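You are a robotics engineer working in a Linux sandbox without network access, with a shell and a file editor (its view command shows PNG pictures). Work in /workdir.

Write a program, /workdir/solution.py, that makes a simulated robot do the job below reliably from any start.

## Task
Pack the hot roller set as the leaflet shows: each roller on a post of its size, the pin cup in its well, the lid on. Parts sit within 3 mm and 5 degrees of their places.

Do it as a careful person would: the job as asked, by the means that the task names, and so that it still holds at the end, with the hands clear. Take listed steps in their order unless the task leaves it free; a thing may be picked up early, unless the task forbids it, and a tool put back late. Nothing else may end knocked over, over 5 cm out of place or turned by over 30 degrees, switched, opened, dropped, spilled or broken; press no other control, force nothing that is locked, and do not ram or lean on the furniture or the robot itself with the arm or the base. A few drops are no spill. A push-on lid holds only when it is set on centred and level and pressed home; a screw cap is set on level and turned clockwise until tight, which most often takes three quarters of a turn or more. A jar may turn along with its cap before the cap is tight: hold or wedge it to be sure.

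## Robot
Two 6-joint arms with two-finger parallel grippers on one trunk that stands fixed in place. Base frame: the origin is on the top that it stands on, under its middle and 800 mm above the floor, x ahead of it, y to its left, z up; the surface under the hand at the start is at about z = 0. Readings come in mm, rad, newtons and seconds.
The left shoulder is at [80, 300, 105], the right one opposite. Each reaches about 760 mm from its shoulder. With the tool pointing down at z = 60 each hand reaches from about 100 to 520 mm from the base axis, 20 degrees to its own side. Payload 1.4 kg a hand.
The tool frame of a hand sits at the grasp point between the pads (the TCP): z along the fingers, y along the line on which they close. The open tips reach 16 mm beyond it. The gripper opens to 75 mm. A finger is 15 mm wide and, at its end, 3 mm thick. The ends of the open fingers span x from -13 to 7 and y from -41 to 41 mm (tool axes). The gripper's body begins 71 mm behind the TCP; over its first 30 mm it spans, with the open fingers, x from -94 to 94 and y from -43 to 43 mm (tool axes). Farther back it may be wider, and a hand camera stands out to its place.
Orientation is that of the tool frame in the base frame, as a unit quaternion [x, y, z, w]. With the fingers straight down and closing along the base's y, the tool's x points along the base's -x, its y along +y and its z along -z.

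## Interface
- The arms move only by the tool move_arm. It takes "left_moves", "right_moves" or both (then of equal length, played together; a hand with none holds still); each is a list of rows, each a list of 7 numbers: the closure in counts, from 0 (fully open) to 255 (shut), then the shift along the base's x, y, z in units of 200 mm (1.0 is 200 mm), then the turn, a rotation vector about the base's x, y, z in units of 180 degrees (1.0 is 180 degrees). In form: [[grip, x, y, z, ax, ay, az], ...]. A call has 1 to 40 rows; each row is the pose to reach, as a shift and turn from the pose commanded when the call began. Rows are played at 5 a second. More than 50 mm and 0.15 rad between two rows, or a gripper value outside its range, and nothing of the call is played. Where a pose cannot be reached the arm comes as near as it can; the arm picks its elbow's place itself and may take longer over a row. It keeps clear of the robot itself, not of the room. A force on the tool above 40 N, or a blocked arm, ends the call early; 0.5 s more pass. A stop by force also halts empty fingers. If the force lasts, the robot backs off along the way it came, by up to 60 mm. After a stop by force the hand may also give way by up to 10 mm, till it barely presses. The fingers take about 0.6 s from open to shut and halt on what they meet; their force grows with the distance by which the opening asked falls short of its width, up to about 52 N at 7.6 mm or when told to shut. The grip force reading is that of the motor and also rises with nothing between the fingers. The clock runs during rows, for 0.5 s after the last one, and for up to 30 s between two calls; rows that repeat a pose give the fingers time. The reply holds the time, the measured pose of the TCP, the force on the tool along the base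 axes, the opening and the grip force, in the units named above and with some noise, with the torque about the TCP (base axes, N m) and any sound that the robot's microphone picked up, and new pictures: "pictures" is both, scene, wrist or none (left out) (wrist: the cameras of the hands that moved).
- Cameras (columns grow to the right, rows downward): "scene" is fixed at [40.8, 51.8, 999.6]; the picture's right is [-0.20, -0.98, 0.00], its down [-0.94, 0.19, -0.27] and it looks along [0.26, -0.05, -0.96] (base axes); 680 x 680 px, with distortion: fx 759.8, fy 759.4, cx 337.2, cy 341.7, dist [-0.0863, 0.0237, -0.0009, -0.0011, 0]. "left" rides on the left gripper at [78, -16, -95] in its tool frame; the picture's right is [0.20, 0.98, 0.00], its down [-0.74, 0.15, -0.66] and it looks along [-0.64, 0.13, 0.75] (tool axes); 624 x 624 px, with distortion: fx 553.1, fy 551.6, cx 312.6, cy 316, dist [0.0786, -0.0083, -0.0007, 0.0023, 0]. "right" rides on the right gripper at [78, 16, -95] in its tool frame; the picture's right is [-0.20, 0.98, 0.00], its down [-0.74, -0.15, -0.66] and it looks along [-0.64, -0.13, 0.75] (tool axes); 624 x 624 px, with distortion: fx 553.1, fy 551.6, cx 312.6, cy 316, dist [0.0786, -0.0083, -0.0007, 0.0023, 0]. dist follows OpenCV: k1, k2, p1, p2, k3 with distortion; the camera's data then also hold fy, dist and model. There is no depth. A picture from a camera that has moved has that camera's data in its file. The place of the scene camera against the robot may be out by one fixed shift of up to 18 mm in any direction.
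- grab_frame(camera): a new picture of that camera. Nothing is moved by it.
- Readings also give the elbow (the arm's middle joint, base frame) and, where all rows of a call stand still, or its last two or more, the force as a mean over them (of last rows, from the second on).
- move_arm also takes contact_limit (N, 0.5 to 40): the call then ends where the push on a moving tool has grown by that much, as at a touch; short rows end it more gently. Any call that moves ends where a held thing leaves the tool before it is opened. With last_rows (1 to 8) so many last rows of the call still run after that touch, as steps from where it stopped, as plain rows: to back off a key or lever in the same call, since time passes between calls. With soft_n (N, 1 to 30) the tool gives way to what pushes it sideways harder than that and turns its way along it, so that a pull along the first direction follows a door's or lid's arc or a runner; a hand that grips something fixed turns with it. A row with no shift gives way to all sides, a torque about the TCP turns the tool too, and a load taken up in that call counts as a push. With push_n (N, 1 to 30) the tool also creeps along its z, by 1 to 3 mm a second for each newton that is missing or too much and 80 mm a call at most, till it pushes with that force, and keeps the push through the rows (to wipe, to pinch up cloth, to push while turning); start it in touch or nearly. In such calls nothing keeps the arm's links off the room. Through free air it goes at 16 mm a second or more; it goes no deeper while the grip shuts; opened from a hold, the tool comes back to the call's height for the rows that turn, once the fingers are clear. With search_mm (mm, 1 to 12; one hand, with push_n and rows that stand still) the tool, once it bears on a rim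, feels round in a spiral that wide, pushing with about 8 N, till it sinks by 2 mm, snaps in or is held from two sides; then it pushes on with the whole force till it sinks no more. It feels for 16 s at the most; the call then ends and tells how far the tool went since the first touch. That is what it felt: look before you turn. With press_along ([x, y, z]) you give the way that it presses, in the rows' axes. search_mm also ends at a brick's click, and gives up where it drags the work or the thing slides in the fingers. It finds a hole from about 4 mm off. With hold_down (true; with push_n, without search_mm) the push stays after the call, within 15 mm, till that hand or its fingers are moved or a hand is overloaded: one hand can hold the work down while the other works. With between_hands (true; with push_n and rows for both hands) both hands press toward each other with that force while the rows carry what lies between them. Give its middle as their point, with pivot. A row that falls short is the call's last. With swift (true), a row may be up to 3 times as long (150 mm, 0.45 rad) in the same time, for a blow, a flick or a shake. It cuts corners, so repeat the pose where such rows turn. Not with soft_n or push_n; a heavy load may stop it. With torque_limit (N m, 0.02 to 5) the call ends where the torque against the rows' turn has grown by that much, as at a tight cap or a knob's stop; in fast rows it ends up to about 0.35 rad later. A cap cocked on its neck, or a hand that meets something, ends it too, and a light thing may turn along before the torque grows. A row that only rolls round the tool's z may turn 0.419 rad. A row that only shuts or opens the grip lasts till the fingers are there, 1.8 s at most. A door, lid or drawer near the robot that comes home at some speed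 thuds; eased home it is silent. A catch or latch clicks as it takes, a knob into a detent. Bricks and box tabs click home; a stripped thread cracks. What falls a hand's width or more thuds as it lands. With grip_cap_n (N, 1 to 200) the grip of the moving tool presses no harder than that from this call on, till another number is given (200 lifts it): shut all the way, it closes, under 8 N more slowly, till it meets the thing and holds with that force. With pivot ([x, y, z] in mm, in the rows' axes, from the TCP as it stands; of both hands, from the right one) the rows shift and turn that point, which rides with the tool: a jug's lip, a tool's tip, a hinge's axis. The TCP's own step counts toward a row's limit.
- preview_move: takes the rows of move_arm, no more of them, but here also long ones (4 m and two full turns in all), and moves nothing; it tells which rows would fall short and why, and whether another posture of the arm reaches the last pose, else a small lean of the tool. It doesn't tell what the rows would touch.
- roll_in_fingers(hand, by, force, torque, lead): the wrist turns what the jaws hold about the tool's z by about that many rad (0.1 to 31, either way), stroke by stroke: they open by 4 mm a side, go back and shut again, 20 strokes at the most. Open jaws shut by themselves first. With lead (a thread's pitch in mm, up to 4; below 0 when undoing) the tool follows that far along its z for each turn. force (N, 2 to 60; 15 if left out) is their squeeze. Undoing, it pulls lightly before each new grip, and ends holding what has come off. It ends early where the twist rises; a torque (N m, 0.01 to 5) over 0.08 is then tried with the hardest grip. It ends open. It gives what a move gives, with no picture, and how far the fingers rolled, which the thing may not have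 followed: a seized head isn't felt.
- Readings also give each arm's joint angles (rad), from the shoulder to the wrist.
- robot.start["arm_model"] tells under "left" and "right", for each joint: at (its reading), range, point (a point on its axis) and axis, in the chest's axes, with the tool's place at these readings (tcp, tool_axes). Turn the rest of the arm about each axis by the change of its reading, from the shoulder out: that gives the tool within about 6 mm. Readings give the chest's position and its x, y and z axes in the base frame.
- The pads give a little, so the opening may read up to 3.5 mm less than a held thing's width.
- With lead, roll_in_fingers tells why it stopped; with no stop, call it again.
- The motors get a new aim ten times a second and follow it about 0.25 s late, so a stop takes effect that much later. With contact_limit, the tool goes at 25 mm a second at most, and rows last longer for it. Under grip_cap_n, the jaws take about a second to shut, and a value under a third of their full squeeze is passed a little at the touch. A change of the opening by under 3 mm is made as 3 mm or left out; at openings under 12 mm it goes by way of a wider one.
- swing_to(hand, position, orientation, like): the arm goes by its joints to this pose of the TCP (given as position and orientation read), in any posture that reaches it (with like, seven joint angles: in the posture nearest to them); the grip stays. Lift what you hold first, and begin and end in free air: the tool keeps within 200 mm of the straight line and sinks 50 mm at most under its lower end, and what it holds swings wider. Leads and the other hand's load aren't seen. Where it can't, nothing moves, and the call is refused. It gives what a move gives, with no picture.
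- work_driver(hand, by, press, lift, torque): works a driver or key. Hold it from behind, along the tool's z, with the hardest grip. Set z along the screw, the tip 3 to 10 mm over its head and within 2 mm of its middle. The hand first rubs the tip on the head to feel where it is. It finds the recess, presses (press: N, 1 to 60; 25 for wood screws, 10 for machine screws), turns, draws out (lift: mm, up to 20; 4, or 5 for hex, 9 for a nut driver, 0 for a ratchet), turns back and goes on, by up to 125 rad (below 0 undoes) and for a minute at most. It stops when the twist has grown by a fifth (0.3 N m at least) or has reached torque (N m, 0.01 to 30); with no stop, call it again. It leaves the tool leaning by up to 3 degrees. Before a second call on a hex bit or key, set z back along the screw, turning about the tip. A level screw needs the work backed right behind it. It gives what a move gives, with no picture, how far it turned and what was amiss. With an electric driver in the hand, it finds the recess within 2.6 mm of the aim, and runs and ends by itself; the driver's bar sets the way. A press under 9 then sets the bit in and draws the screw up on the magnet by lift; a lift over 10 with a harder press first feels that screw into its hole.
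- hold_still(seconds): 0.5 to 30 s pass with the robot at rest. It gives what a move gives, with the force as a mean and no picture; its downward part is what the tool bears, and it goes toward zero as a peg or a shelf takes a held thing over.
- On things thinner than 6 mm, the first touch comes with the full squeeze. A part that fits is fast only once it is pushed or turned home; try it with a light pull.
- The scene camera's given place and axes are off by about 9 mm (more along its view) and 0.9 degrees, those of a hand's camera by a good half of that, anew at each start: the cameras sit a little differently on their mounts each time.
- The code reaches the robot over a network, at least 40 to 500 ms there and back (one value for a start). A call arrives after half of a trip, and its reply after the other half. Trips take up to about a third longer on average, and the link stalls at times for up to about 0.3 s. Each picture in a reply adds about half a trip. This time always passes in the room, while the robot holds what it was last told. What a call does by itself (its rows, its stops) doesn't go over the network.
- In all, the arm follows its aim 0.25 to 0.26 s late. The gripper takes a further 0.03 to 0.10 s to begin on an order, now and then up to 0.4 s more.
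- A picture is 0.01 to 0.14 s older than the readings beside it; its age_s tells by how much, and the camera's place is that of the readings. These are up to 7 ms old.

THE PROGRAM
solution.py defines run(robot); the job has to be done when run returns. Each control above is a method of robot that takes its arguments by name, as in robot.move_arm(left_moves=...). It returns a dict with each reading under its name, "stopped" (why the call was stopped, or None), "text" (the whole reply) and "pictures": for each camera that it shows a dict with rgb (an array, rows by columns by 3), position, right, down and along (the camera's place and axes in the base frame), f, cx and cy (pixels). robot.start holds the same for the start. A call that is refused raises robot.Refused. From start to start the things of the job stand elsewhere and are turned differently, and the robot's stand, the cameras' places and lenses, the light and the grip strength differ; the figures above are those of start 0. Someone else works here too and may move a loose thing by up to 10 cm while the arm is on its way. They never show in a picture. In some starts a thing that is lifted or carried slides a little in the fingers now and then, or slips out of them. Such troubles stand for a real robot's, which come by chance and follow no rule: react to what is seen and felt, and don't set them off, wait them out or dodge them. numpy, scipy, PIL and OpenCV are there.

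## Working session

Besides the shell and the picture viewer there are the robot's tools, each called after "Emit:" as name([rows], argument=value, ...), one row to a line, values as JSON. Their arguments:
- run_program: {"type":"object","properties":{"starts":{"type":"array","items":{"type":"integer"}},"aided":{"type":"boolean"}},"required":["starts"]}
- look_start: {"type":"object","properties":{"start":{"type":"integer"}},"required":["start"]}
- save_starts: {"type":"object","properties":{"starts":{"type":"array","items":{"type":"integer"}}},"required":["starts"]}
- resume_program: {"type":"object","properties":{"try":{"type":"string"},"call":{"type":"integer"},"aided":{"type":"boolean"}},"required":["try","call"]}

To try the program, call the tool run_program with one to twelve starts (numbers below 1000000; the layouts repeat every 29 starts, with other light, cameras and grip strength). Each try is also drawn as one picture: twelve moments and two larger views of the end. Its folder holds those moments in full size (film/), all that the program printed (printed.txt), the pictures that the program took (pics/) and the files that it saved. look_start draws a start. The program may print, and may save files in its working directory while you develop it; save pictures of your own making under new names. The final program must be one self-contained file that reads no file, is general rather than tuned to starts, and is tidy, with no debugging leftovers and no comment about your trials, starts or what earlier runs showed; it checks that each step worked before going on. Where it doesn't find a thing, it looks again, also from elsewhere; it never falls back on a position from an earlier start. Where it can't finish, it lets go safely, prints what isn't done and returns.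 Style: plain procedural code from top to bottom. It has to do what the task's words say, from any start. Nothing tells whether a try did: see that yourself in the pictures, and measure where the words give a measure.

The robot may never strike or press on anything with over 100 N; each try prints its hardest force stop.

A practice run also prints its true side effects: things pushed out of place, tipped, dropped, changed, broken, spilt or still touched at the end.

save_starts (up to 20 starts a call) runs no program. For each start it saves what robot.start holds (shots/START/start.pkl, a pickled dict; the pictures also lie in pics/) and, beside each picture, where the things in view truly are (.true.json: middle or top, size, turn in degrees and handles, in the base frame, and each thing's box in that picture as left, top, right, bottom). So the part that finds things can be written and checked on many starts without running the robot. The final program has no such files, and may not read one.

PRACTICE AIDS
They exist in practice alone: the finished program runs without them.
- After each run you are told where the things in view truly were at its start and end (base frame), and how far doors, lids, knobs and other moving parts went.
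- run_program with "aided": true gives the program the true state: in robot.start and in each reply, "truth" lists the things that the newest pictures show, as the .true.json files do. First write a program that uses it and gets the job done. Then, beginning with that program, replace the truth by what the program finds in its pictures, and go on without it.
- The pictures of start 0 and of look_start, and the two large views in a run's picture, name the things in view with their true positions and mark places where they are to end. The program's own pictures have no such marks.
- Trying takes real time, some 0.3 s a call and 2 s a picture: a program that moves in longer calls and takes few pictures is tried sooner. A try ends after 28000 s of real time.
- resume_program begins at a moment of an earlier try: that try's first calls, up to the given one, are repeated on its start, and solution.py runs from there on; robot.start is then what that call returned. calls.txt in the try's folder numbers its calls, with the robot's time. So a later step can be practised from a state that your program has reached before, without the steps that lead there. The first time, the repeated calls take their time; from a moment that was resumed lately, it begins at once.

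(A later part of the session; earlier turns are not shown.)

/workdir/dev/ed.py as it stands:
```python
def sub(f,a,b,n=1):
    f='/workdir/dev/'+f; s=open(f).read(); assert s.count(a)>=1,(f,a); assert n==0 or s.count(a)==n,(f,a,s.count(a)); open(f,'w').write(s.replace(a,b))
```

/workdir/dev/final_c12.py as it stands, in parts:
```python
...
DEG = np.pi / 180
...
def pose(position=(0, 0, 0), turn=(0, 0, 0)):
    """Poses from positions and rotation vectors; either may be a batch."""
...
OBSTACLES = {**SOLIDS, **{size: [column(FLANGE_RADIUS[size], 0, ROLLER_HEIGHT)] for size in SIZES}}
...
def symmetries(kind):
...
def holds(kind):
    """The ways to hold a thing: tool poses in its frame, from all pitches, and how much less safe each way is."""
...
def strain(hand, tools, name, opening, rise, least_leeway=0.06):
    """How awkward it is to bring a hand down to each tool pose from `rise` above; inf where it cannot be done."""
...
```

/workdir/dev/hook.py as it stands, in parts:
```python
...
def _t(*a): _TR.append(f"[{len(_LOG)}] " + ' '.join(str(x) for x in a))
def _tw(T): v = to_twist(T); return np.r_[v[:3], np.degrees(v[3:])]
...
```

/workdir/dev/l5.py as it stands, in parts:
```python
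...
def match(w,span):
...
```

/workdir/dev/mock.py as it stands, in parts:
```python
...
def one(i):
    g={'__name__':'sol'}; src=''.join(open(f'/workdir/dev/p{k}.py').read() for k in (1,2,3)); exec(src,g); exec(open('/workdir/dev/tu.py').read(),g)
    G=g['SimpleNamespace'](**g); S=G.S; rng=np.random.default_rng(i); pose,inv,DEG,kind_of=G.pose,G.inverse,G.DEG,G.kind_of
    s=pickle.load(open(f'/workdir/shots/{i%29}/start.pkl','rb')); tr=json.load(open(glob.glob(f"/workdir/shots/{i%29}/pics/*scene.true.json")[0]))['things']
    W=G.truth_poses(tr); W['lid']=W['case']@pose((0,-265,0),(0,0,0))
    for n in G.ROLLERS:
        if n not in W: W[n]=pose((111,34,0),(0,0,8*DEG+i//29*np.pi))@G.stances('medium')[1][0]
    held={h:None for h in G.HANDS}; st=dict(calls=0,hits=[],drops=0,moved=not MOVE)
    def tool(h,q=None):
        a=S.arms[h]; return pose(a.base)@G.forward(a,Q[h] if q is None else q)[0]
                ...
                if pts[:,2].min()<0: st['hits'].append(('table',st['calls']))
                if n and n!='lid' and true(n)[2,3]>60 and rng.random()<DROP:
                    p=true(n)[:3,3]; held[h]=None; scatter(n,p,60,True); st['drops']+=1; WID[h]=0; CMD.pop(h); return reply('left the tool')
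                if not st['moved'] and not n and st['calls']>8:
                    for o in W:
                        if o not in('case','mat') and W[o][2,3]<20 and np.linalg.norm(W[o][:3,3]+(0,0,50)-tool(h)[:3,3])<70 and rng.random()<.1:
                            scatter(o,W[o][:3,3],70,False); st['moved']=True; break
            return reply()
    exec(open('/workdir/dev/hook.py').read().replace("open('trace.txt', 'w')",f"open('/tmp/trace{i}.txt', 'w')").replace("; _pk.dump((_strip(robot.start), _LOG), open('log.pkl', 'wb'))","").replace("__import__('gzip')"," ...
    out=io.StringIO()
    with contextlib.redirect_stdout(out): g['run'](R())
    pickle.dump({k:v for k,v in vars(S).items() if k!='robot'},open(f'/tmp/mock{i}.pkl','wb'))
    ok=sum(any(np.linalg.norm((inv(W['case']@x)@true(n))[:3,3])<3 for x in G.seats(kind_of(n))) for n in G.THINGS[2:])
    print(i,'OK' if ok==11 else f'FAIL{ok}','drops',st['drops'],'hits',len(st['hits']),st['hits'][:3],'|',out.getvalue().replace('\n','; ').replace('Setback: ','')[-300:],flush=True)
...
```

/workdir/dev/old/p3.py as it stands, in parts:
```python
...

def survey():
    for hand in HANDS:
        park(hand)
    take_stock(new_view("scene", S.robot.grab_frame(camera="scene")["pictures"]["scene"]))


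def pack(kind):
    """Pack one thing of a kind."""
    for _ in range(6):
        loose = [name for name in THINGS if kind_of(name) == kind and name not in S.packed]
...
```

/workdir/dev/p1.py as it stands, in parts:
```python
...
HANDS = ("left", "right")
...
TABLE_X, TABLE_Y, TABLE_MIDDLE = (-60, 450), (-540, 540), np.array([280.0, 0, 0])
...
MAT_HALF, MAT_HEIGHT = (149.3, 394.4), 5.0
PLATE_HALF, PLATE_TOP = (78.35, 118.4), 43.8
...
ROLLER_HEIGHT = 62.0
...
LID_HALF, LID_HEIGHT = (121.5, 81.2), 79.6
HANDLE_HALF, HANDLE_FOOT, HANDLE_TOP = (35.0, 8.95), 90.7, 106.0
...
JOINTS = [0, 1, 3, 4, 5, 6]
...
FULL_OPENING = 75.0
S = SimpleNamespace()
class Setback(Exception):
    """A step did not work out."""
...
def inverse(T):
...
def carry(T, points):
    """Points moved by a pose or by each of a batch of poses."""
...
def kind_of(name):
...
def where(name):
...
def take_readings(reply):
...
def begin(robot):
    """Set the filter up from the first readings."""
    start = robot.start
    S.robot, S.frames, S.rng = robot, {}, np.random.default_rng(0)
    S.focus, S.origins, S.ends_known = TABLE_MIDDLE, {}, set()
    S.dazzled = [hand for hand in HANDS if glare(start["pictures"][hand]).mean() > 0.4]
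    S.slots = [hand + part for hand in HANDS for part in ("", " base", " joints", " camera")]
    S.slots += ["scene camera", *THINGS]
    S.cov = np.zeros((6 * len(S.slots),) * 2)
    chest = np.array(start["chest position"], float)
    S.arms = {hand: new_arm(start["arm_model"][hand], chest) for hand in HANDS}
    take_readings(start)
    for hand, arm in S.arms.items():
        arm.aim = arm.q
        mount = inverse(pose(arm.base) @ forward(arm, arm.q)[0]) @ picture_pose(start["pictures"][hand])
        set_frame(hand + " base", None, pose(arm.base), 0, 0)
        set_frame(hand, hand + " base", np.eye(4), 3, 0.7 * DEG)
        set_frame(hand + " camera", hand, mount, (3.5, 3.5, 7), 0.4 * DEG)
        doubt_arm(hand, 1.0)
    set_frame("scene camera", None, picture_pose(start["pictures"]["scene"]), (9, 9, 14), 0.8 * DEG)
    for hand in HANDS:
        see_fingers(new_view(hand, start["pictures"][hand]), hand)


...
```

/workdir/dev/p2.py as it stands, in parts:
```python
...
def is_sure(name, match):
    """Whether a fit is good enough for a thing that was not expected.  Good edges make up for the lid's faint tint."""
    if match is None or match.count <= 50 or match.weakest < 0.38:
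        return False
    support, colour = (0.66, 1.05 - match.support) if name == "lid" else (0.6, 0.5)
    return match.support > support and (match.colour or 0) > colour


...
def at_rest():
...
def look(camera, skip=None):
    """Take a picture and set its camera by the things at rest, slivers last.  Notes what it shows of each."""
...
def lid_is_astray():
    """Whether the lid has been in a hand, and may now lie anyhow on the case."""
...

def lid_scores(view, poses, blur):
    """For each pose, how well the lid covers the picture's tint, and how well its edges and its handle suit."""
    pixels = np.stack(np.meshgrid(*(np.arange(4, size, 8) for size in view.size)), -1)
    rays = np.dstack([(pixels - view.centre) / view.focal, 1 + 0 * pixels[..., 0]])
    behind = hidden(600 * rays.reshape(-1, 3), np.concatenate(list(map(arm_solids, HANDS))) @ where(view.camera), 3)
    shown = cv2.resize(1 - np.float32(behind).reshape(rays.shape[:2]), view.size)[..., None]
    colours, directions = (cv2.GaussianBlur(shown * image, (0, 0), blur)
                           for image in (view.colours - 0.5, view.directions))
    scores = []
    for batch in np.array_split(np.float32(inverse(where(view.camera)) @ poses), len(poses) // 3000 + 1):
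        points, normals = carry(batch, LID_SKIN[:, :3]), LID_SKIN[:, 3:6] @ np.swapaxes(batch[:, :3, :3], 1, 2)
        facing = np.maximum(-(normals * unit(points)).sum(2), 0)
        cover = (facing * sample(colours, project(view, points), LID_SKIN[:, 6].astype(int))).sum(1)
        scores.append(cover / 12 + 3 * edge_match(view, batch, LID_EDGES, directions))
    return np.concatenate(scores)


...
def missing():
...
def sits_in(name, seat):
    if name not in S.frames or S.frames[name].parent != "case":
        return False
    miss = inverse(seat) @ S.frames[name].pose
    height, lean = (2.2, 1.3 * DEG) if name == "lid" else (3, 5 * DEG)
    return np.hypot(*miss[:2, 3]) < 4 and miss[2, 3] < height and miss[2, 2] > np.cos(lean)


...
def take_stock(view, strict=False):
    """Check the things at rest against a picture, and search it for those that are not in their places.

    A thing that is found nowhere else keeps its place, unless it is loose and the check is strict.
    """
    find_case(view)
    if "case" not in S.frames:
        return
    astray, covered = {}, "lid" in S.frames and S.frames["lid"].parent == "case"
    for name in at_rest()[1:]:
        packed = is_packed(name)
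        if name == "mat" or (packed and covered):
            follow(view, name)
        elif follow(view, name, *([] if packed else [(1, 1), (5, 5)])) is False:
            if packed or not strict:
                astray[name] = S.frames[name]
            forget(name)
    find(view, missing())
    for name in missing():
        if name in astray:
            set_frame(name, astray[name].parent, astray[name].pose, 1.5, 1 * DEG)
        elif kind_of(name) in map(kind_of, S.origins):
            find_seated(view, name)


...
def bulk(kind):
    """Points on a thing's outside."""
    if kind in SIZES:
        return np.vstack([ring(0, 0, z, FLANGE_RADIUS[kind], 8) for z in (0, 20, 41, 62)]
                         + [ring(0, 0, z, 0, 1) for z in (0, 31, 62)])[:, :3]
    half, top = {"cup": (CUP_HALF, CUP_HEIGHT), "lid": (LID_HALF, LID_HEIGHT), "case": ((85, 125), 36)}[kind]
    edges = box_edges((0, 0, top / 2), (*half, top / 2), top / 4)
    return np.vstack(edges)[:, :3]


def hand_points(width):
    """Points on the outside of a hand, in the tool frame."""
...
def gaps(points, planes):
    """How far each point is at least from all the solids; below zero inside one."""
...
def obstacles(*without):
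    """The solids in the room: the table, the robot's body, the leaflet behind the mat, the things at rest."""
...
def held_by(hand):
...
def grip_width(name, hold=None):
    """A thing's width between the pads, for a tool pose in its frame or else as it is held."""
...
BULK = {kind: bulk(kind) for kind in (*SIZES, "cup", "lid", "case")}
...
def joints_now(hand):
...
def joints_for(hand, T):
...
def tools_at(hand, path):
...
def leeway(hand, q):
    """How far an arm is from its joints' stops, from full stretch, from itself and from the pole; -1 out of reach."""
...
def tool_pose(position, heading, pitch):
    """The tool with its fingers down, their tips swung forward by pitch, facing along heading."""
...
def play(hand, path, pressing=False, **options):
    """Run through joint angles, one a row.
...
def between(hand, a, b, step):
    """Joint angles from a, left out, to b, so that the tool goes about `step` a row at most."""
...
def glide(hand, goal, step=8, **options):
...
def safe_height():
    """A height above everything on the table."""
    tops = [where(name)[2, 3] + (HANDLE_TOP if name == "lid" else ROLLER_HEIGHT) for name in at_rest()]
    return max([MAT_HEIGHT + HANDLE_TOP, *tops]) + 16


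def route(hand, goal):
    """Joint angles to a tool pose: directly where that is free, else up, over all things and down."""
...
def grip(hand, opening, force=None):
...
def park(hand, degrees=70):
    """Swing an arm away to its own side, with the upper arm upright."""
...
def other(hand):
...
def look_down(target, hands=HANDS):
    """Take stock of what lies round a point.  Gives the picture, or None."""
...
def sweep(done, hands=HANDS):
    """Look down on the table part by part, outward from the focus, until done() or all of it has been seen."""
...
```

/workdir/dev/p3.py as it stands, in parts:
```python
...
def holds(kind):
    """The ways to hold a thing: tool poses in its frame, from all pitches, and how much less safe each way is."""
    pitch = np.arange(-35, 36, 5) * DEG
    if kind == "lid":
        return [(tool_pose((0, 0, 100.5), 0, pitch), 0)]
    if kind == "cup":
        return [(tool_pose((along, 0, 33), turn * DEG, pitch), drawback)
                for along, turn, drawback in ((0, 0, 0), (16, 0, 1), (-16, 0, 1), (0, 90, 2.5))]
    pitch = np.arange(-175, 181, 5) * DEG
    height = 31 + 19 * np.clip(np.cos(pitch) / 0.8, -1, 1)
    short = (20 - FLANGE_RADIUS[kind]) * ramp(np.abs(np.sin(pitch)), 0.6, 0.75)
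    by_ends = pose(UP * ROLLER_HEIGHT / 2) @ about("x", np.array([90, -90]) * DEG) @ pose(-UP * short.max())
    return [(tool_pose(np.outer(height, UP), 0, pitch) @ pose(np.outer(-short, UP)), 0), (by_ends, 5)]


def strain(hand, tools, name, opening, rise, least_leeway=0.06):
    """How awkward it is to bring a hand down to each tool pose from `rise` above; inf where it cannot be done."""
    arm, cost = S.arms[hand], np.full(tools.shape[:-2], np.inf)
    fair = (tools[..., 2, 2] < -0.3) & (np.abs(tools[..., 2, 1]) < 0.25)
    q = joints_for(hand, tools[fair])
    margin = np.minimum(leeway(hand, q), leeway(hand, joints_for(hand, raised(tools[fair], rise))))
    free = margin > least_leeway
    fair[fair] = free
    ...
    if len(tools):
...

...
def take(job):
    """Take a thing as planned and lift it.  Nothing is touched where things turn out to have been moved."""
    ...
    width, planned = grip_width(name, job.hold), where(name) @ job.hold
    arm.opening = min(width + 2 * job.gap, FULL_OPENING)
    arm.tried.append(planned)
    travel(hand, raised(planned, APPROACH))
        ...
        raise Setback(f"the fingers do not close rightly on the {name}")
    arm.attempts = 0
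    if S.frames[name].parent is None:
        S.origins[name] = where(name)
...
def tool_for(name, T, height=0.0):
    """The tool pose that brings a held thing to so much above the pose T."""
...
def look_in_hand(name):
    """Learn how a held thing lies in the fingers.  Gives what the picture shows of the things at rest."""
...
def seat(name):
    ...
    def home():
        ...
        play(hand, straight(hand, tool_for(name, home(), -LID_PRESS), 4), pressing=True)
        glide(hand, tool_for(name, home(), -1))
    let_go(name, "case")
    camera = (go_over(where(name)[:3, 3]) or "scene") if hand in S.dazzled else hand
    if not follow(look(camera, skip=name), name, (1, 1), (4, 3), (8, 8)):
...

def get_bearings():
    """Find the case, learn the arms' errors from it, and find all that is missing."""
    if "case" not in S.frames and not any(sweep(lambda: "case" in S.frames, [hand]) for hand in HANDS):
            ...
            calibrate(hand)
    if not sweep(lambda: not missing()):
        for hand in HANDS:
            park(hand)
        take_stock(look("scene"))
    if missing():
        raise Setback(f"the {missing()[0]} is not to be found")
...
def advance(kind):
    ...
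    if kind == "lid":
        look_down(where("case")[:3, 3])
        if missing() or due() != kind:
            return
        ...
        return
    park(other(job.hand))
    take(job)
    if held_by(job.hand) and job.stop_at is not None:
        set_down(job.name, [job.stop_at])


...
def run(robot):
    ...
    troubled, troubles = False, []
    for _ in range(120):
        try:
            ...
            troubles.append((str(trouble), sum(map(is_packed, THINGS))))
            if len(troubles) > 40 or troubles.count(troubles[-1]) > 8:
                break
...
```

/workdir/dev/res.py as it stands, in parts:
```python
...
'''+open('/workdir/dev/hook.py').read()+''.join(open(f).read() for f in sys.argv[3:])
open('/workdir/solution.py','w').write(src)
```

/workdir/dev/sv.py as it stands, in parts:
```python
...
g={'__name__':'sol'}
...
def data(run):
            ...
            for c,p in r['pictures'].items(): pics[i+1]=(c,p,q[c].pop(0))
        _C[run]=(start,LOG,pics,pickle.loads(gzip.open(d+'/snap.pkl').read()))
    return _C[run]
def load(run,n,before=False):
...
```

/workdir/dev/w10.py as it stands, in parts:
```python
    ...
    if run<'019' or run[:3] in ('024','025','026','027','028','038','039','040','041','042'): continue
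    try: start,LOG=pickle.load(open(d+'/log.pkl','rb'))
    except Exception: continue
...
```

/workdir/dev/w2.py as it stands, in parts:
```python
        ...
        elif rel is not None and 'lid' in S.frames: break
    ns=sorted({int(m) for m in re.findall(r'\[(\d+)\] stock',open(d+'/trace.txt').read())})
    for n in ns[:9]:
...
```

View /tmp/a.png

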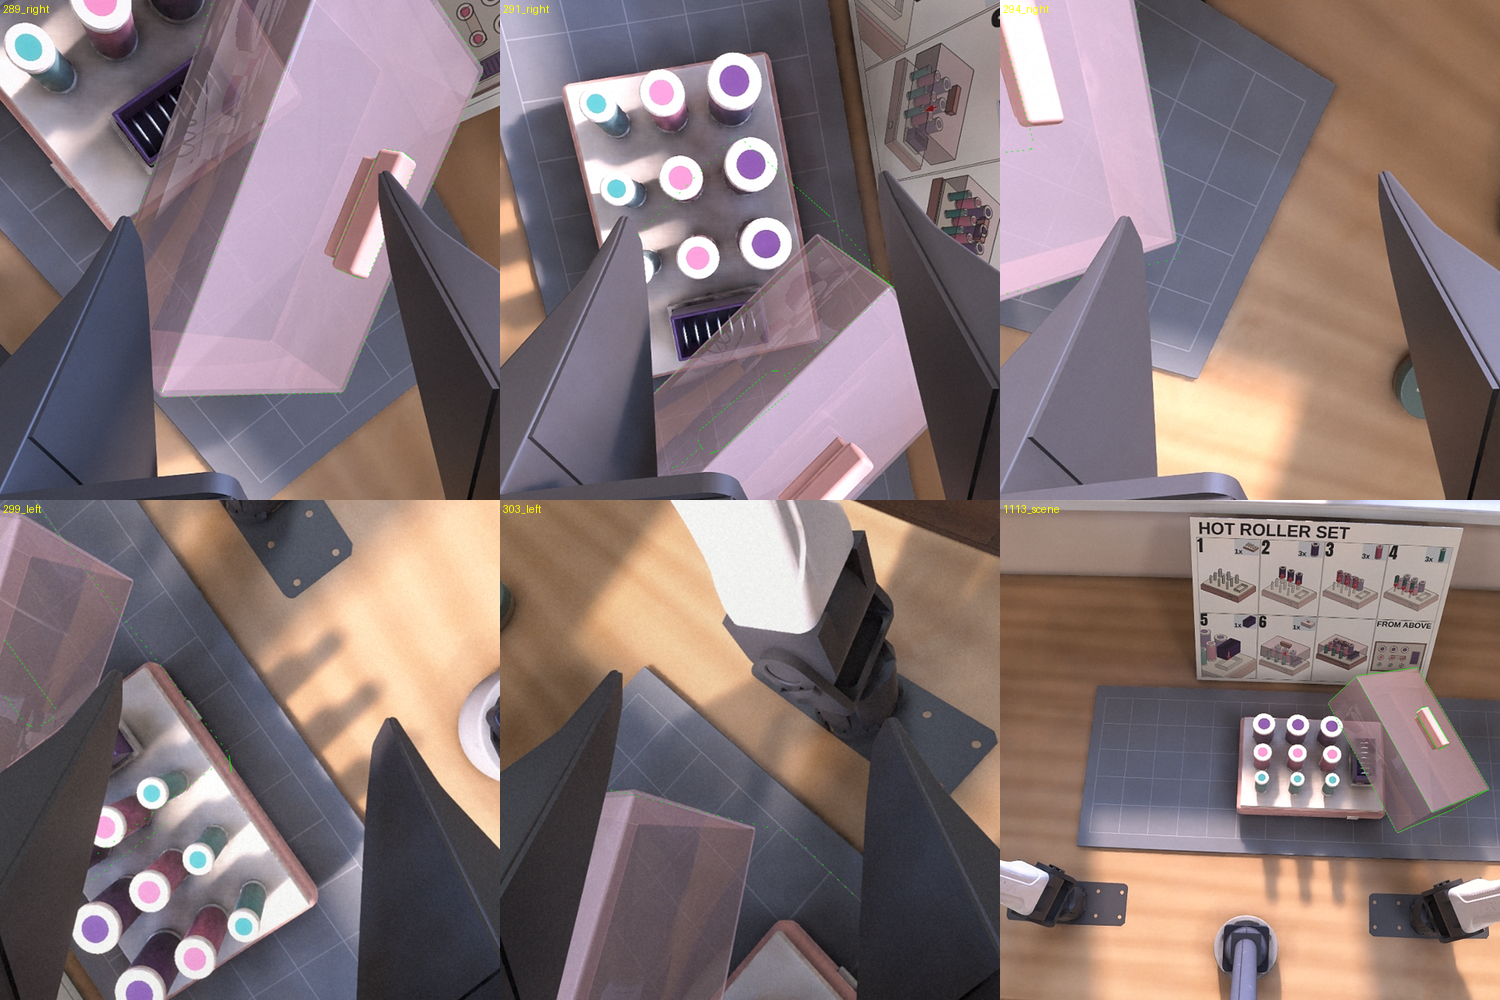

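```bash
cd /workdir/dev; export OMP_NUM_THREADS=1 OPENBLAS_NUM_THREADS=1; python3 - <<'E'
from ed import sub
sub('p1.py','''    S.focus, S.origins, S.ends_known = TABLE_MIDDLE, {}, set()
''','''    S.focus, S.origins, S.ends_known, S.lid_pressed = TABLE_MIDDLE, {}, set(), False
''')
sub('p2.py','''    if match is None or match.count <= 50 or match.weakest < 0.38:
''','''    if match is None or match.count <= (130 if name == "lid" and name in S.origins else 50) or match.weakest < 0.38:
''')
sub('p2.py','''    if name not in S.frames or S.frames[name].parent != "case":
        return False
''','''    if name not in S.frames or S.frames[name].parent != "case" or (name == "lid" and not S.lid_pressed):
        return False
''')
sub('p2.py','''    astray, covered = {}, "lid" in S.frames and S.frames["lid"].parent == "case"
''','''    astray, covered = {}, lid_is_astray() or lid_is_on_case()
''')
sub('p2.py','''def lid_scores(''','''def lid_is_on_case():
    return "lid" in S.frames and S.frames["lid"].parent == "case"


def lid_scores(''')
sub('p2.py','''    """A height above everything on the table."""
    tops = [where(name)[2, 3] + (HANDLE_TOP if name == "lid" else ROLLER_HEIGHT) for name in at_rest()]
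    return max([MAT_HEIGHT + HANDLE_TOP, *tops]) + 16
''','''    """A height above everything on the table.  A lid that is astray may lie on top of the rollers."""
    tops = [carry(where(name), BULK[kind_of(name)])[:, 2].max() + (HANDLE_TOP - LID_HEIGHT) * (name == "lid")
            for name in at_rest() if name != "mat"]
    return max([MAT_HEIGHT + HANDLE_TOP + (PLATE_TOP + ROLLER_HEIGHT) * lid_is_astray(), *tops]) + 16
''')
sub('p2.py','''    return np.vstack(edges)[:, :3]


def hand_points''','''    return np.vstack(edges)[:, :3]


def hand_points''')
sub('p3.py','''(np.abs(tools[..., 2, 1]) < 0.25)''','''(np.abs(tools[..., 2, 1]) < (0.8 if name == "lid" else 0.25))''')
sub('p3.py','''    arm.opening = min(width + 2 * job.gap, FULL_OPENING)
''','''    arm.opening = min(width + 2 * job.gap + 60 * max(abs(planned[2, 1]) - 0.1, 0) * (kind == "lid"), FULL_OPENING)
''')
sub('p3.py','''    arm.attempts = 0
    if S.frames''','''    arm.attempts, S.lid_pressed = 0, False
    if S.frames''')
sub('p3.py','''        glide(hand, tool_for(name, home(), -1))
''','''        glide(hand, tool_for(name, home(), -1))
        S.lid_pressed = True
''')
sub('p3.py','''def get_bearings():
''','''def survey():
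    """Take stock by the scene camera, with both arms out of its way."""
    for hand in HANDS:
        park(hand)
    take_stock(look("scene"))


def get_bearings():
''')
sub('p3.py','''    if not sweep(lambda: not missing()):
        for hand in HANDS:
            park(hand)
        take_stock(look("scene"))
''','''    if lid_is_astray():
        survey()
    if not sweep(lambda: not missing()):
        survey()
''')
sub('p3.py','''        look_down(where("case")[:3, 3])
        if missing()''','''        look_down(where("lid" if lid_is_on_case() else "case")[:3, 3])
        if missing()''')
sub('p3.py','''    park(other(job.hand))
    take(job)
''','''    if job.name == "lid" and lid_is_on_case():
        # A lid that has come down badly goes back to the table, so that what is under it can be checked.
        job.stop_at = S.origins["lid"]
    park(other(job.hand))
    take(job)
''')
E
cat > lidh.py <<'E'
"""lidh.py name run:call:f1,f2,... -> builds solution.py that resumes from a snapshot and lets the lid fall"""
import sys,pickle,gzip,zlib,base64,numpy as np,re
out={}
for a in sys.argv[1:]:
    run,fs=a.split(':'); d=f'/workdir/runs/044_start{run}'
    n=int(re.search(r'\[(\d+)\] plan lid',open(d+'/trace.txt').read()).group(1))-1
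    s,L=pickle.load(open(d+'/log.pkl','rb')); snap=pickle.loads(gzip.open(d+'/snap.pkl').read())
    out[run]=(snap[n],[float(f) for f in fs.split(',')]); print(run,'resume at call',n)
src=''.join(open(f'/workdir/dev/p{k}.py').read() for k in (1,2,3))+f'''
import pickle as _pk, zlib as _z, base64 as _b
_SN = _pk.loads(_z.decompress(_b.b64decode({base64.b64encode(zlib.compress(pickle.dumps(out)))!r})))
_FALL = []
def begin(robot):
    q = np.r_[np.array(robot.start["left_joint angles"])[JOINTS], np.array(robot.start["right_joint angles"])[JOINTS]]
    st = [(_pk.loads(s), f) for s, f in _SN.values()]
    s, f = min(st, key=lambda x: np.abs(np.r_[x[0]['arms']['left'].q, x[0]['arms']['right'].q] - q).max())
    vars(S).update(s); S.robot = robot; S.lid_pressed = False; _FALL.extend(f); take_readings(robot.start)
_travel = travel
def travel(hand, goal):
    name = held_by(hand)
    if name != 'lid' or not _FALL or np.linalg.norm((inverse(where('case')) @ goal)[:2, 3]) > 100: return _travel(hand, goal)
    f = _FALL.pop(0)
    path, rest = [joints_now(hand)], route(hand, goal)
    for q in rest: path += between(hand, path[-1], q, 33)
    d = np.linalg.norm((tools_at(hand, path)[:, :2, 3] - goal[:2, 3]), axis=1)
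    k = int(np.argmin(np.abs(d - f)))
    for first in range(1, k + 1, 30): play(hand, path[first:min(first + 30, k + 1)])
    _t('DROP', name, _tw(inverse(where('case')) @ where(name))); print('DROP', name, (inverse(where('case')) @ where(name))[:3, 3].round())
    grip(hand, grip_width(name) + 8); S.robot.hold_still(seconds=0.6); grip(hand, 0, 20)
    raise Setback('dropped')
'''+open('/workdir/dev/hook.py').read().replace("if len(troubles)","if len(troubles)")
src=src.replace("len(troubles) > 40 or troubles.count(troubles[-1]) > 8","len(troubles) > 9 or sum('to be found' in t for t, _ in troubles) > 0").replace("for _ in range(120):","for _ in range(40):")
open('/workdir/solution.py','w').write(src)
E
python3 lidh.py 127:160,100,40 132:190,130,70,0; python3 -m py_compile ../solution.py
```

```text
127 resume at call 240
132 resume at call 239
```

Emit:
resume_program(try="044_start127", call=240)

```text
start 127: the program ran to its end; ended at 846 s after 74 calls; force stops 0; side effects: none; picture: runs/048_start127/film.png
truly, at the start (base frame, mm): roller case middle [303.0, -150.0, 52.0], turned -90.0 degrees; large hair roller middle [223.0, 40.0, 36.0], turned -90.0 degrees; large hair roller middle [303.0, 180.0, 36.0], turned -90.0 degrees; large hair roller middle [383.0, 110.0, 36.0], turned -90.0 degrees; medium hair roller middle [114.0, -37.0, 31.0], turned -152.0 degrees; medium hair roller middle [303.0, 40.0, 36.0], turned -90.0 degrees; medium hair roller middle [383.0, 180.0, 36.0], turned -90.0 degrees; small hair roller middle [223.0, 180.0, 36.0], turned -90.0 degrees; small hair roller middle [383.0, 40.0, 36.0], turned -90.0 degrees; small hair roller middle [303.0, 110.0, 36.0], turned -90.0 degrees; pin cup middle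 [181.0, -80.0, 25.0], turned -180.0 degrees; clear roller lid middle [303.0, -415.0, 58.0], turned -180.0 degrees; grey work mat middle [303.0, -150.0, 3.0], turned -90.0 degrees; roller leaflet middle [567.0, -150.0, 133.0], turned -90.0 degrees; blue shorts middle [271.0, 675.0, -71.0], its own corners (two of the hem, then the upper outer ends) [[262.0, 623.0, -103.0], [379.0, 628.0, -103.0], [393.0, 736.0, -101.0], [244.0, 763.0, -101.0]], the middle of its top edge [349.0, 691.0, -103.0], 18% lying open
truly, at the end (base frame, mm): roller case middle [303.0, -150.0, 52.0], turned -90.0 degrees; large hair roller middle [347.0, -120.0, 80.0], turned -130.0 degrees; large hair roller middle [347.0, -65.0, 80.0], turned -120.0 degrees; large hair roller middle [347.0, -175.0, 80.0], turned -116.0 degrees; medium hair roller middle [299.0, -120.0, 80.0], turned 149.0 degrees; medium hair roller middle [299.0, -175.0, 80.0], turned -138.0 degrees; medium hair roller middle [299.0, -65.0, 80.0], turned -100.0 degrees; small hair roller middle [257.0, -176.0, 80.0], turned -140.0 degrees; small hair roller middle [257.0, -120.0, 80.0], turned -99.0 degrees; small hair roller middle [257.0, -65.0, 80.0], turned -60.0 degrees; pin cup middle [303.0, -233.0, 69.0], turned -90.0 degrees; clear roller lid middle [328.0, -329.0, 93.0], turned -145.0 degrees; polish lid middle [230.0, -790.0, 15.0], turned -90.0 degrees; green t-shirt middle [-48.0, 588.0, 48.0], its own corners (two of the hem, then the upper outer ends) [[-44.0, 472.0, 19.0], [-68.0, 603.0, 7.0], [77.0, 496.0, 8.0], [-110.0, 515.0, 7.0]], the middle of its top edge [-19.0, 717.0, 10.0], 13% lying open; polish tin middle [230.0, -790.0, 8.0], turned -90.0 degrees; blue shorts middle [271.0, 675.0, -71.0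], its own corners (two of the hem, then the upper outer ends) [[262.0, 623.0, -103.0], [379.0, 628.0, -103.0], [393.0, 736.0, -101.0], [244.0, 763.0, -101.0]], the middle of its top edge [349.0, 691.0, -103.0], 18% lying open
DROP lid [  18. -175.  129.]
Setback: the lid has left the fingers
Setback: neither hand can get at what is due: lid
Setback: neither hand can get at what is due: lid
Setback: neither hand can get at what is due: lid
Setback: neither hand can get at what is due: lid
Setback: neither hand can get at what is due: lid
Setback: neither hand can get at what is due: lid
Setback: neither hand can get at what is due: lid
Setback: neither hand can get at what is due: lid
Setback: neither hand can get at what is due: lid
Not done: lid
calls 74 pics 21 packed 10 setbacks 10
```

```bash
cd /workdir/dev; export OMP_NUM_THREADS=1 OPENBLAS_NUM_THREADS=1; head -40 ../runs/048_start127/trace.txt | cut -c1-190; cat > k2.py <<'E'
from sv import *
G=g['SimpleNamespace'](**g); S=G.S; DEG=G.DEG
np.set_printoptions(precision=2,suppress=True,linewidth=200)
load(sys.argv[1],int(sys.argv[2])); T=G.where('lid'); print(T)
for h in G.HANDS:
  tools=(T@G.symmetries('lid'))[:,None]@G.holds('lid')[0][0]
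  q=G.joints_for(h,tools); print(h,G.leeway(h,q)); print(np.degrees(q[:,::7]).round())
  print(G.strain(h,tools,'lid',60,40))
  pts=G.hand_points(60); print(G.gaps(G.carry(tools,pts),G.obstacles('lid')).min(-1))
print(np.degrees(S.arms['right'].limits).round().T)
E
python3 k2.py 048_start127 30
```

```text
[1] travel right [ 272.3 -175.7  255.2] err [ 0.1  0.1  1.7 -0.6 -0.1 -0.2] F[-0.3  0.5 -0.6] w74.5 t664.1
[2] stock right camera missing  True packed 10
[2] plan lid [ 319.4 -413.6    4.8] right cost 3.3 gap 9 pitch 20 None
[3] travel right [ 319.2 -413.3  145.3] err [-0.3  1.1 -1.5 -0.5  0.4 -0.1] F[-1.1 -0.9 -1. ] w35.7 t672.2
[4] look right ok  BAD 
[4] follow lid True ld:109/.84/.82/.7 None [ 318.3 -412.9    4.8   -0.2   -0.     0.4]
[5]   settle err [ 1.1  0.4  3.3  0.6  0.2 -0. ] sag [-0.2  0.  -0.1  0.1 -0.1 -0.2] F[-1.1 -0.9 -1. ] w35.7 t672.2
[6]   glide  [ 318.2 -412.5  105.3] err [-0.3  0.5  1.7 -0.2 -0.1 -0.1] F[ 1.4 -1.2  1. ] w35.7 t676.6
[6]   settle err [-0.3  0.5  1.7  0.1 -0.1  0.1] sag [-0.2  0.1 -0.   0.  -0.  -0.1] F[ 1.4 -1.2  1. ] w35.7 t676.6
[7] grip (0, 45) F[-0.2  0.7  0.7] w17.8 t679.0
[8]   glide  [ 317.6 -412.7  132.1] err [-3.3  1.6 -6.9 -0.7  1.5  0.2] F[ 0.8 -0.2 -3. ] w17.8 t681.3
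[8] == take lid None [None, 'lid']
[9] DROP lid [  18.3 -174.5  129.2   -2.3   -3.    32.8]
[10] grip (25.9,) F[-0.8 -1.3 -0.9] w25.5 t687.2
[12] SETBACK in grip the lid has left the fingers
[13] grip (8.0,) F[0.1 0.6 0.3] w8.0 t692.9
[14] RECOVERED
[15] travel right [ 166.  -591.4  180. ] err [ 0.7  1.9 -1.9 -0.1  0.5 -0.3] F[-0.2  0.6 -1.3] w8.0 t703.1
[16] look scene ok ce mt l1 l2 l3 m1 m2 m3 s1 s2 s3 cp BAD 
[16] find scene camera ld[326,-306,43]
[16] stock scene camera missing  True packed 10
[16] SEARCHED
[18] travel left [ 242.3 -207.4  266.7] err [ 0.4 -0.5  1.3  0.  -0.3 -0. ] F[-0.5  1.7 -1.4] w74.9 t724.5
[19] stock left camera missing  True packed 10
[19] plan lid None
[19] plan lid None
[20] travel left [ 286.5 -200.1  267.5] err [-1.1  0.6  1.   0.1 -0.2  0.1] F[-3.6  3.3 -3.3] w74.9 t728.6
[21] stock left camera missing  True packed 10
[21] SETBACK in advance neither hand can get at what is due: lid
[22] RECOVERED
[23] travel right [ 166.  -591.4  180. ] err [-0.  -0.1  0.5 -0.1  0.1 -0.2] F[ 0.   1.8 -1.9] w8.0 t734.6
[24] travel left [ 271.4 -199.3  258.9] err [ 1.   0.2 -1.5 -0.4 -0.1 -0.5] F[-1.  1. -1.] w74.9 t736.5
[25] stock left camera missing  True packed 10
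[25] plan lid None
[25] plan lid None
[26] travel left [ 280.2 -169.1  271.2] err [ 2.4 -1.4 -3.6 -0.2 -0.4 -0.3] F[ 0.1  0.3 -0.5] w74.9 t740.4
[27] stock left camera missing  True packed 10
[27] SETBACK in advance neither hand can get at what is due: lid
[28] RECOVERED
[29] travel right [ 166.  -591.4  180. ] err [ 0.6  0.8  0.1 -0.1 -0.   0.2] F[ 0.9 -0.6  0.4] w8.0 t746.6
[[  -0.82    0.5     0.3   324.96]
 [  -0.58   -0.7    -0.42 -304.54]
 [   0.     -0.51    0.86   47.47]
 [   0.      0.      0.      1.  ]]
left [[-1. -1. -1. -1. -1. -1. -1. -1. -1. -1. -1. -1. -1. -1. -1.]
 [-1. -1. -1. -1. -1. -1. -1. -1. -1. -1. -1. -1. -1. -1. -1.]]
[[[nan nan nan nan nan nan]
  [nan nan nan nan nan nan]
  [nan nan nan nan nan nan]]

 [[nan nan nan nan nan nan]
  [nan nan nan nan nan nan]
  [nan nan nan nan nan nan]]]
[[inf inf inf inf inf inf inf inf inf inf inf inf inf inf inf]
 [inf inf inf inf inf inf inf inf inf inf inf inf inf inf inf]]
[[ 64.87  64.77  64.75  64.83  64.99  65.25  62.79  56.38  49.84  43.94  38.73  34.24  30.52  27.58  25.46]
 [-10.38  -5.51   0.51   7.64  15.81  24.98  35.07  46.    51.58  57.27  63.41  65.91  65.69  65.55  65.5 ]]
right [[ 0.13  0.07  0.02 -0.03 -0.08 -0.13 -0.19 -0.24 -0.29 -0.35 -0.41 -0.46 -0.52 -0.58 -0.64]
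 [-0.61 -0.57 -0.53 -0.48 -0.43 -0.38 -0.33 -0.28 -0.23 -0.17 -0.12 -0.07 -0.01  0.04  0.1 ]]
[[[-39.   6. 113.  81.  49. 108.]
  [-26.  19.  87. 102.  76. 116.]
  [-12.  39.  62. 125.  98. 126.]]

 [[ -2.  50.  53. 123.  91. -47.]
  [-14.  31.  70. 104.  71. -53.]
  [-28.  13.  95.  82.  46. -57.]]]
[[inf inf inf inf inf inf inf inf inf inf inf inf inf inf inf]
 [inf inf inf inf inf inf inf inf inf inf inf inf inf inf inf]]
[[ 64.87  64.77  64.75  64.83  64.99  65.25  62.79  56.38  49.84  43.94  38.73  34.24  30.52  27.58  25.46]
 [-10.38  -5.51   0.51   7.64  15.81  24.98  35.07  46.    51.58  57.27  63.41  65.91  65.69  65.55  65.5 ]]
[[-148.  -88.    2.  -88.    2. -118.]
 [ 173.  118.  175.   88.  178.  118.]]
```

```bash
cd /workdir/dev; export OMP_NUM_THREADS=1 OPENBLAS_NUM_THREADS=1; cat > k3.py <<'E'
from sv import *
G=g['SimpleNamespace'](**g); S=G.S; DEG=G.DEG; pose=G.pose
np.set_printoptions(precision=0,suppress=True,linewidth=200)
load('048_start127',30); T=G.where('lid')
pitch=np.arange(-55,56,5)*DEG; print('pitch',np.degrees(pitch))
for roll in (0,12,24,30):
    H=pose((0,0,100.5+abs(roll)/10),(roll*DEG,0,0))@G.tool_pose((0,0,0),0,pitch)
    for w in (38,52): print(roll,w,G.gaps(G.carry(H,G.hand_points(w)),G.OBSTACLES['lid'][:1]).min(-1))
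for roll in (0,12,-12,24,-24):
    H=pose((0,0,100.5+abs(roll)/10),(roll*DEG,0,0))@G.tool_pose((0,0,0),0,pitch)
    print(roll,G.strain('right',(T@G.symmetries('lid'))[:,None]@H,'lid',50,40))
E
python3 k3.py
```

```text
pitch [-55. -50. -45. -40. -35. -30. -25. -20. -15. -10.  -5.   0.   5.  10.  15.  20.  25.  30.  35.  40.  45.  50.  55.]
0 38 [-14.  -4.   5.   6.   6.   5.   5.   5.   5.   5.   6.   6.   5.   5.   4.   4.   4.   4.   4.   4.   5.  -0.  -6.]
0 52 [-14.  -4.   5.   6.   6.   5.   5.   5.   5.   5.   6.   6.   5.   5.   4.   4.   4.   4.   4.   4.   5.  -0.  -6.]
12 38 [-15. -12.  -3.   3.   3.   3.   2.   2.   2.   2.   3.   3.   2.   2.   2.   1.   1.   1.   1.   2.   2.  -1.  -8.]
12 52 [-15. -12.  -3.   2.   1.   1.   1.   1.   1.   1.   1.   2.   1.   0.   0.  -0.  -0.  -0.  -0.   0.   1.  -1.  -8.]
24 38 [-22. -16. -10.  -1.   1.   1.   0.   0.   0.   0.   1.   1.   0.  -0.  -0.  -1.  -1.  -1.  -1.  -0.   0.  -6.  -8.]
24 52 [-22. -16. -10.  -2.  -2.  -2.  -3.  -3.  -3.  -2.  -2.  -2.  -2.  -3.  -3.  -3.  -4.  -4.  -3.  -3.  -3.  -6.  -8.]
30 38 [-22. -20. -12.  -5.   0.  -0.  -0.  -0.  -0.  -0.  -0.   0.  -0.  -1.  -1.  -1.  -1.  -1.  -1.  -1.  -1.  -6.  -8.]
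30 52 [-22. -20. -12.  -5.  -3.  -4.  -4.  -4.  -4.  -4.  -4.  -3.  -4.  -4.  -4.  -5.  -5.  -5.  -5.  -4.  -4.  -6.  -8.]
0 [[52. 51. 51. inf inf inf inf inf inf inf inf inf inf inf inf inf inf inf inf inf inf inf inf]
 [inf inf inf inf inf inf inf inf inf inf inf inf inf inf inf inf inf inf inf inf inf 51. 51.]]
12 [[27. 25. 24. 23. 22. 23. inf inf inf inf inf inf inf inf inf inf inf inf inf inf inf inf inf]
 [inf inf inf inf inf inf inf inf inf inf inf inf inf inf inf inf inf inf inf inf inf inf inf]]
-12 [[inf inf inf inf inf inf inf inf inf inf inf inf inf inf inf inf inf inf inf inf inf inf inf]
 [inf inf inf inf inf inf inf inf inf inf inf inf inf inf inf inf inf 22. 21. 22. 23. 24. 25.]]
24 [[12. 11. 10.  9.  9.  9. inf inf inf inf inf inf inf inf inf inf inf inf inf inf inf inf inf]
 [inf inf inf inf inf inf inf inf inf inf inf inf inf inf inf inf inf inf inf inf inf inf inf]]
-24 [[inf inf inf inf inf inf inf inf inf inf inf inf inf inf inf inf inf inf inf inf inf inf inf]
 [inf inf inf inf inf inf inf inf inf inf inf inf inf inf  5.  4.  4.  5.  6.  7.  8.  9. 10.]]
```

```bash
cd /workdir/dev; export OMP_NUM_THREADS=1 OPENBLAS_NUM_THREADS=1; python3 - <<'E'
from ed import sub
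sub('p3.py','''        return [(tool_pose((0, 0, 100.5), 0, pitch), 0)]
''','''        tools = tool_pose((0, 0, 0), 0, np.arange(-40, 41, 5) * DEG)
        return [(pose((0, 0, 100.5 + abs(roll) / 6), (roll * DEG, 0, 0)) @ tools, drawback)
                for roll, drawback in ((0, 0), (12, 10), (-12, 10), (24, 14), (-24, 14))]
''')
sub('p3.py','''    if held_by(job.hand) and job.stop_at is not None:
''','''    if held_by(job.hand) and job.stop_at is not None:
        look_in_hand(job.name)
''')
E
python3 lidh.py 127:160,100,40 132:190,130,70,0; python3 -m py_compile ../solution.py
```

```text
127 resume at call 240
132 resume at call 239
```

Emit:
resume_program(try="044_start127", call=240)

```text
start 127: the program ran to its end; ended at 1124 s after 153 calls; force stops 0; side effects: none; picture: runs/049_start127/film.png
truly, at the start (base frame, mm): roller case middle [303.0, -150.0, 52.0], turned -90.0 degrees; large hair roller middle [223.0, 40.0, 36.0], turned -90.0 degrees; large hair roller middle [303.0, 180.0, 36.0], turned -90.0 degrees; large hair roller middle [383.0, 110.0, 36.0], turned -90.0 degrees; medium hair roller middle [114.0, -37.0, 31.0], turned -152.0 degrees; medium hair roller middle [303.0, 40.0, 36.0], turned -90.0 degrees; medium hair roller middle [383.0, 180.0, 36.0], turned -90.0 degrees; small hair roller middle [223.0, 180.0, 36.0], turned -90.0 degrees; small hair roller middle [383.0, 40.0, 36.0], turned -90.0 degrees; small hair roller middle [303.0, 110.0, 36.0], turned -90.0 degrees; pin cup middle [181.0, -80.0, 25.0], turned -180.0 degrees; clear roller lid middle [303.0, -415.0, 58.0], turned -180.0 degrees; grey work mat middle [303.0, -150.0, 3.0], turned -90.0 degrees; roller leaflet middle [567.0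, -150.0, 133.0], turned -90.0 degrees; blue shorts middle [271.0, 675.0, -71.0], its own corners (two of the hem, then the upper outer ends) [[262.0, 623.0, -103.0], [379.0, 628.0, -103.0], [393.0, 736.0, -101.0], [244.0, 763.0, -101.0]], the middle of its top edge [349.0, 691.0, -103.0], 18% lying open
truly, at the end (base frame, mm): roller case middle [303.0, -150.0, 52.0], turned -90.0 degrees; large hair roller middle [347.0, -120.0, 80.0], turned -130.0 degrees; large hair roller middle [347.0, -64.0, 80.0], turned -120.0 degrees; large hair roller middle [347.0, -174.0, 80.0], turned -118.0 degrees; medium hair roller middle [299.0, -119.0, 80.0], turned 148.0 degrees; medium hair roller middle [299.0, -175.0, 80.0], turned -138.0 degrees; medium hair roller middle [299.0, -65.0, 80.0], turned -100.0 degrees; small hair roller middle [257.0, -175.0, 80.0], turned -139.0 degrees; small hair roller middle [257.0, -120.0, 80.0], turned -89.0 degrees; small hair roller middle [257.0, -65.0, 80.0], turned -60.0 degrees; pin cup middle [303.0, -233.0, 69.0], turned -91.0 degrees; clear roller lid middle [303.0, -149.0, 94.0], turned -90.0 degrees; green t-shirt middle [-48.0, 588.0, 48.0], its own corners (two of the hem, then the upper outer ends) [[-44.0, 472.0, 19.0], [-68.0, 603.0, 7.0], [77.0, 496.0, 8.0], [-110.0, 515.0, 7.0]], the middle of its top edge [-19.0, 717.0, 10.0], 13% lying open; polish lid middle [230.0, -790.0, 15.0], turned -90.0 degrees; polish tin middle [230.0, -790.0, 8.0], turned -90.0 degrees; blue shorts middle [271.0, 675.0, -71.0], its own corners (two of the hem, then the upper outer ends) [[262.0, 623.0, -103.0], [379.0, 628.0, -103.0], [393.0, 736.0, -101.0], [244.0, 763.0, -101.0]], the middle of its top edge [349.0, 691.0, -103.0],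 18% lying open
DROP lid [  18. -173.  129.]
Setback: the lid has left the fingers
DROP lid [  28. -107.  117.]
Setback: the lid has left the fingers
DROP lid [ 10. -48. 142.]
Setback: the lid has left the fingers
The set is packed.
calls 153 pics 27 packed 11 setbacks 3
```

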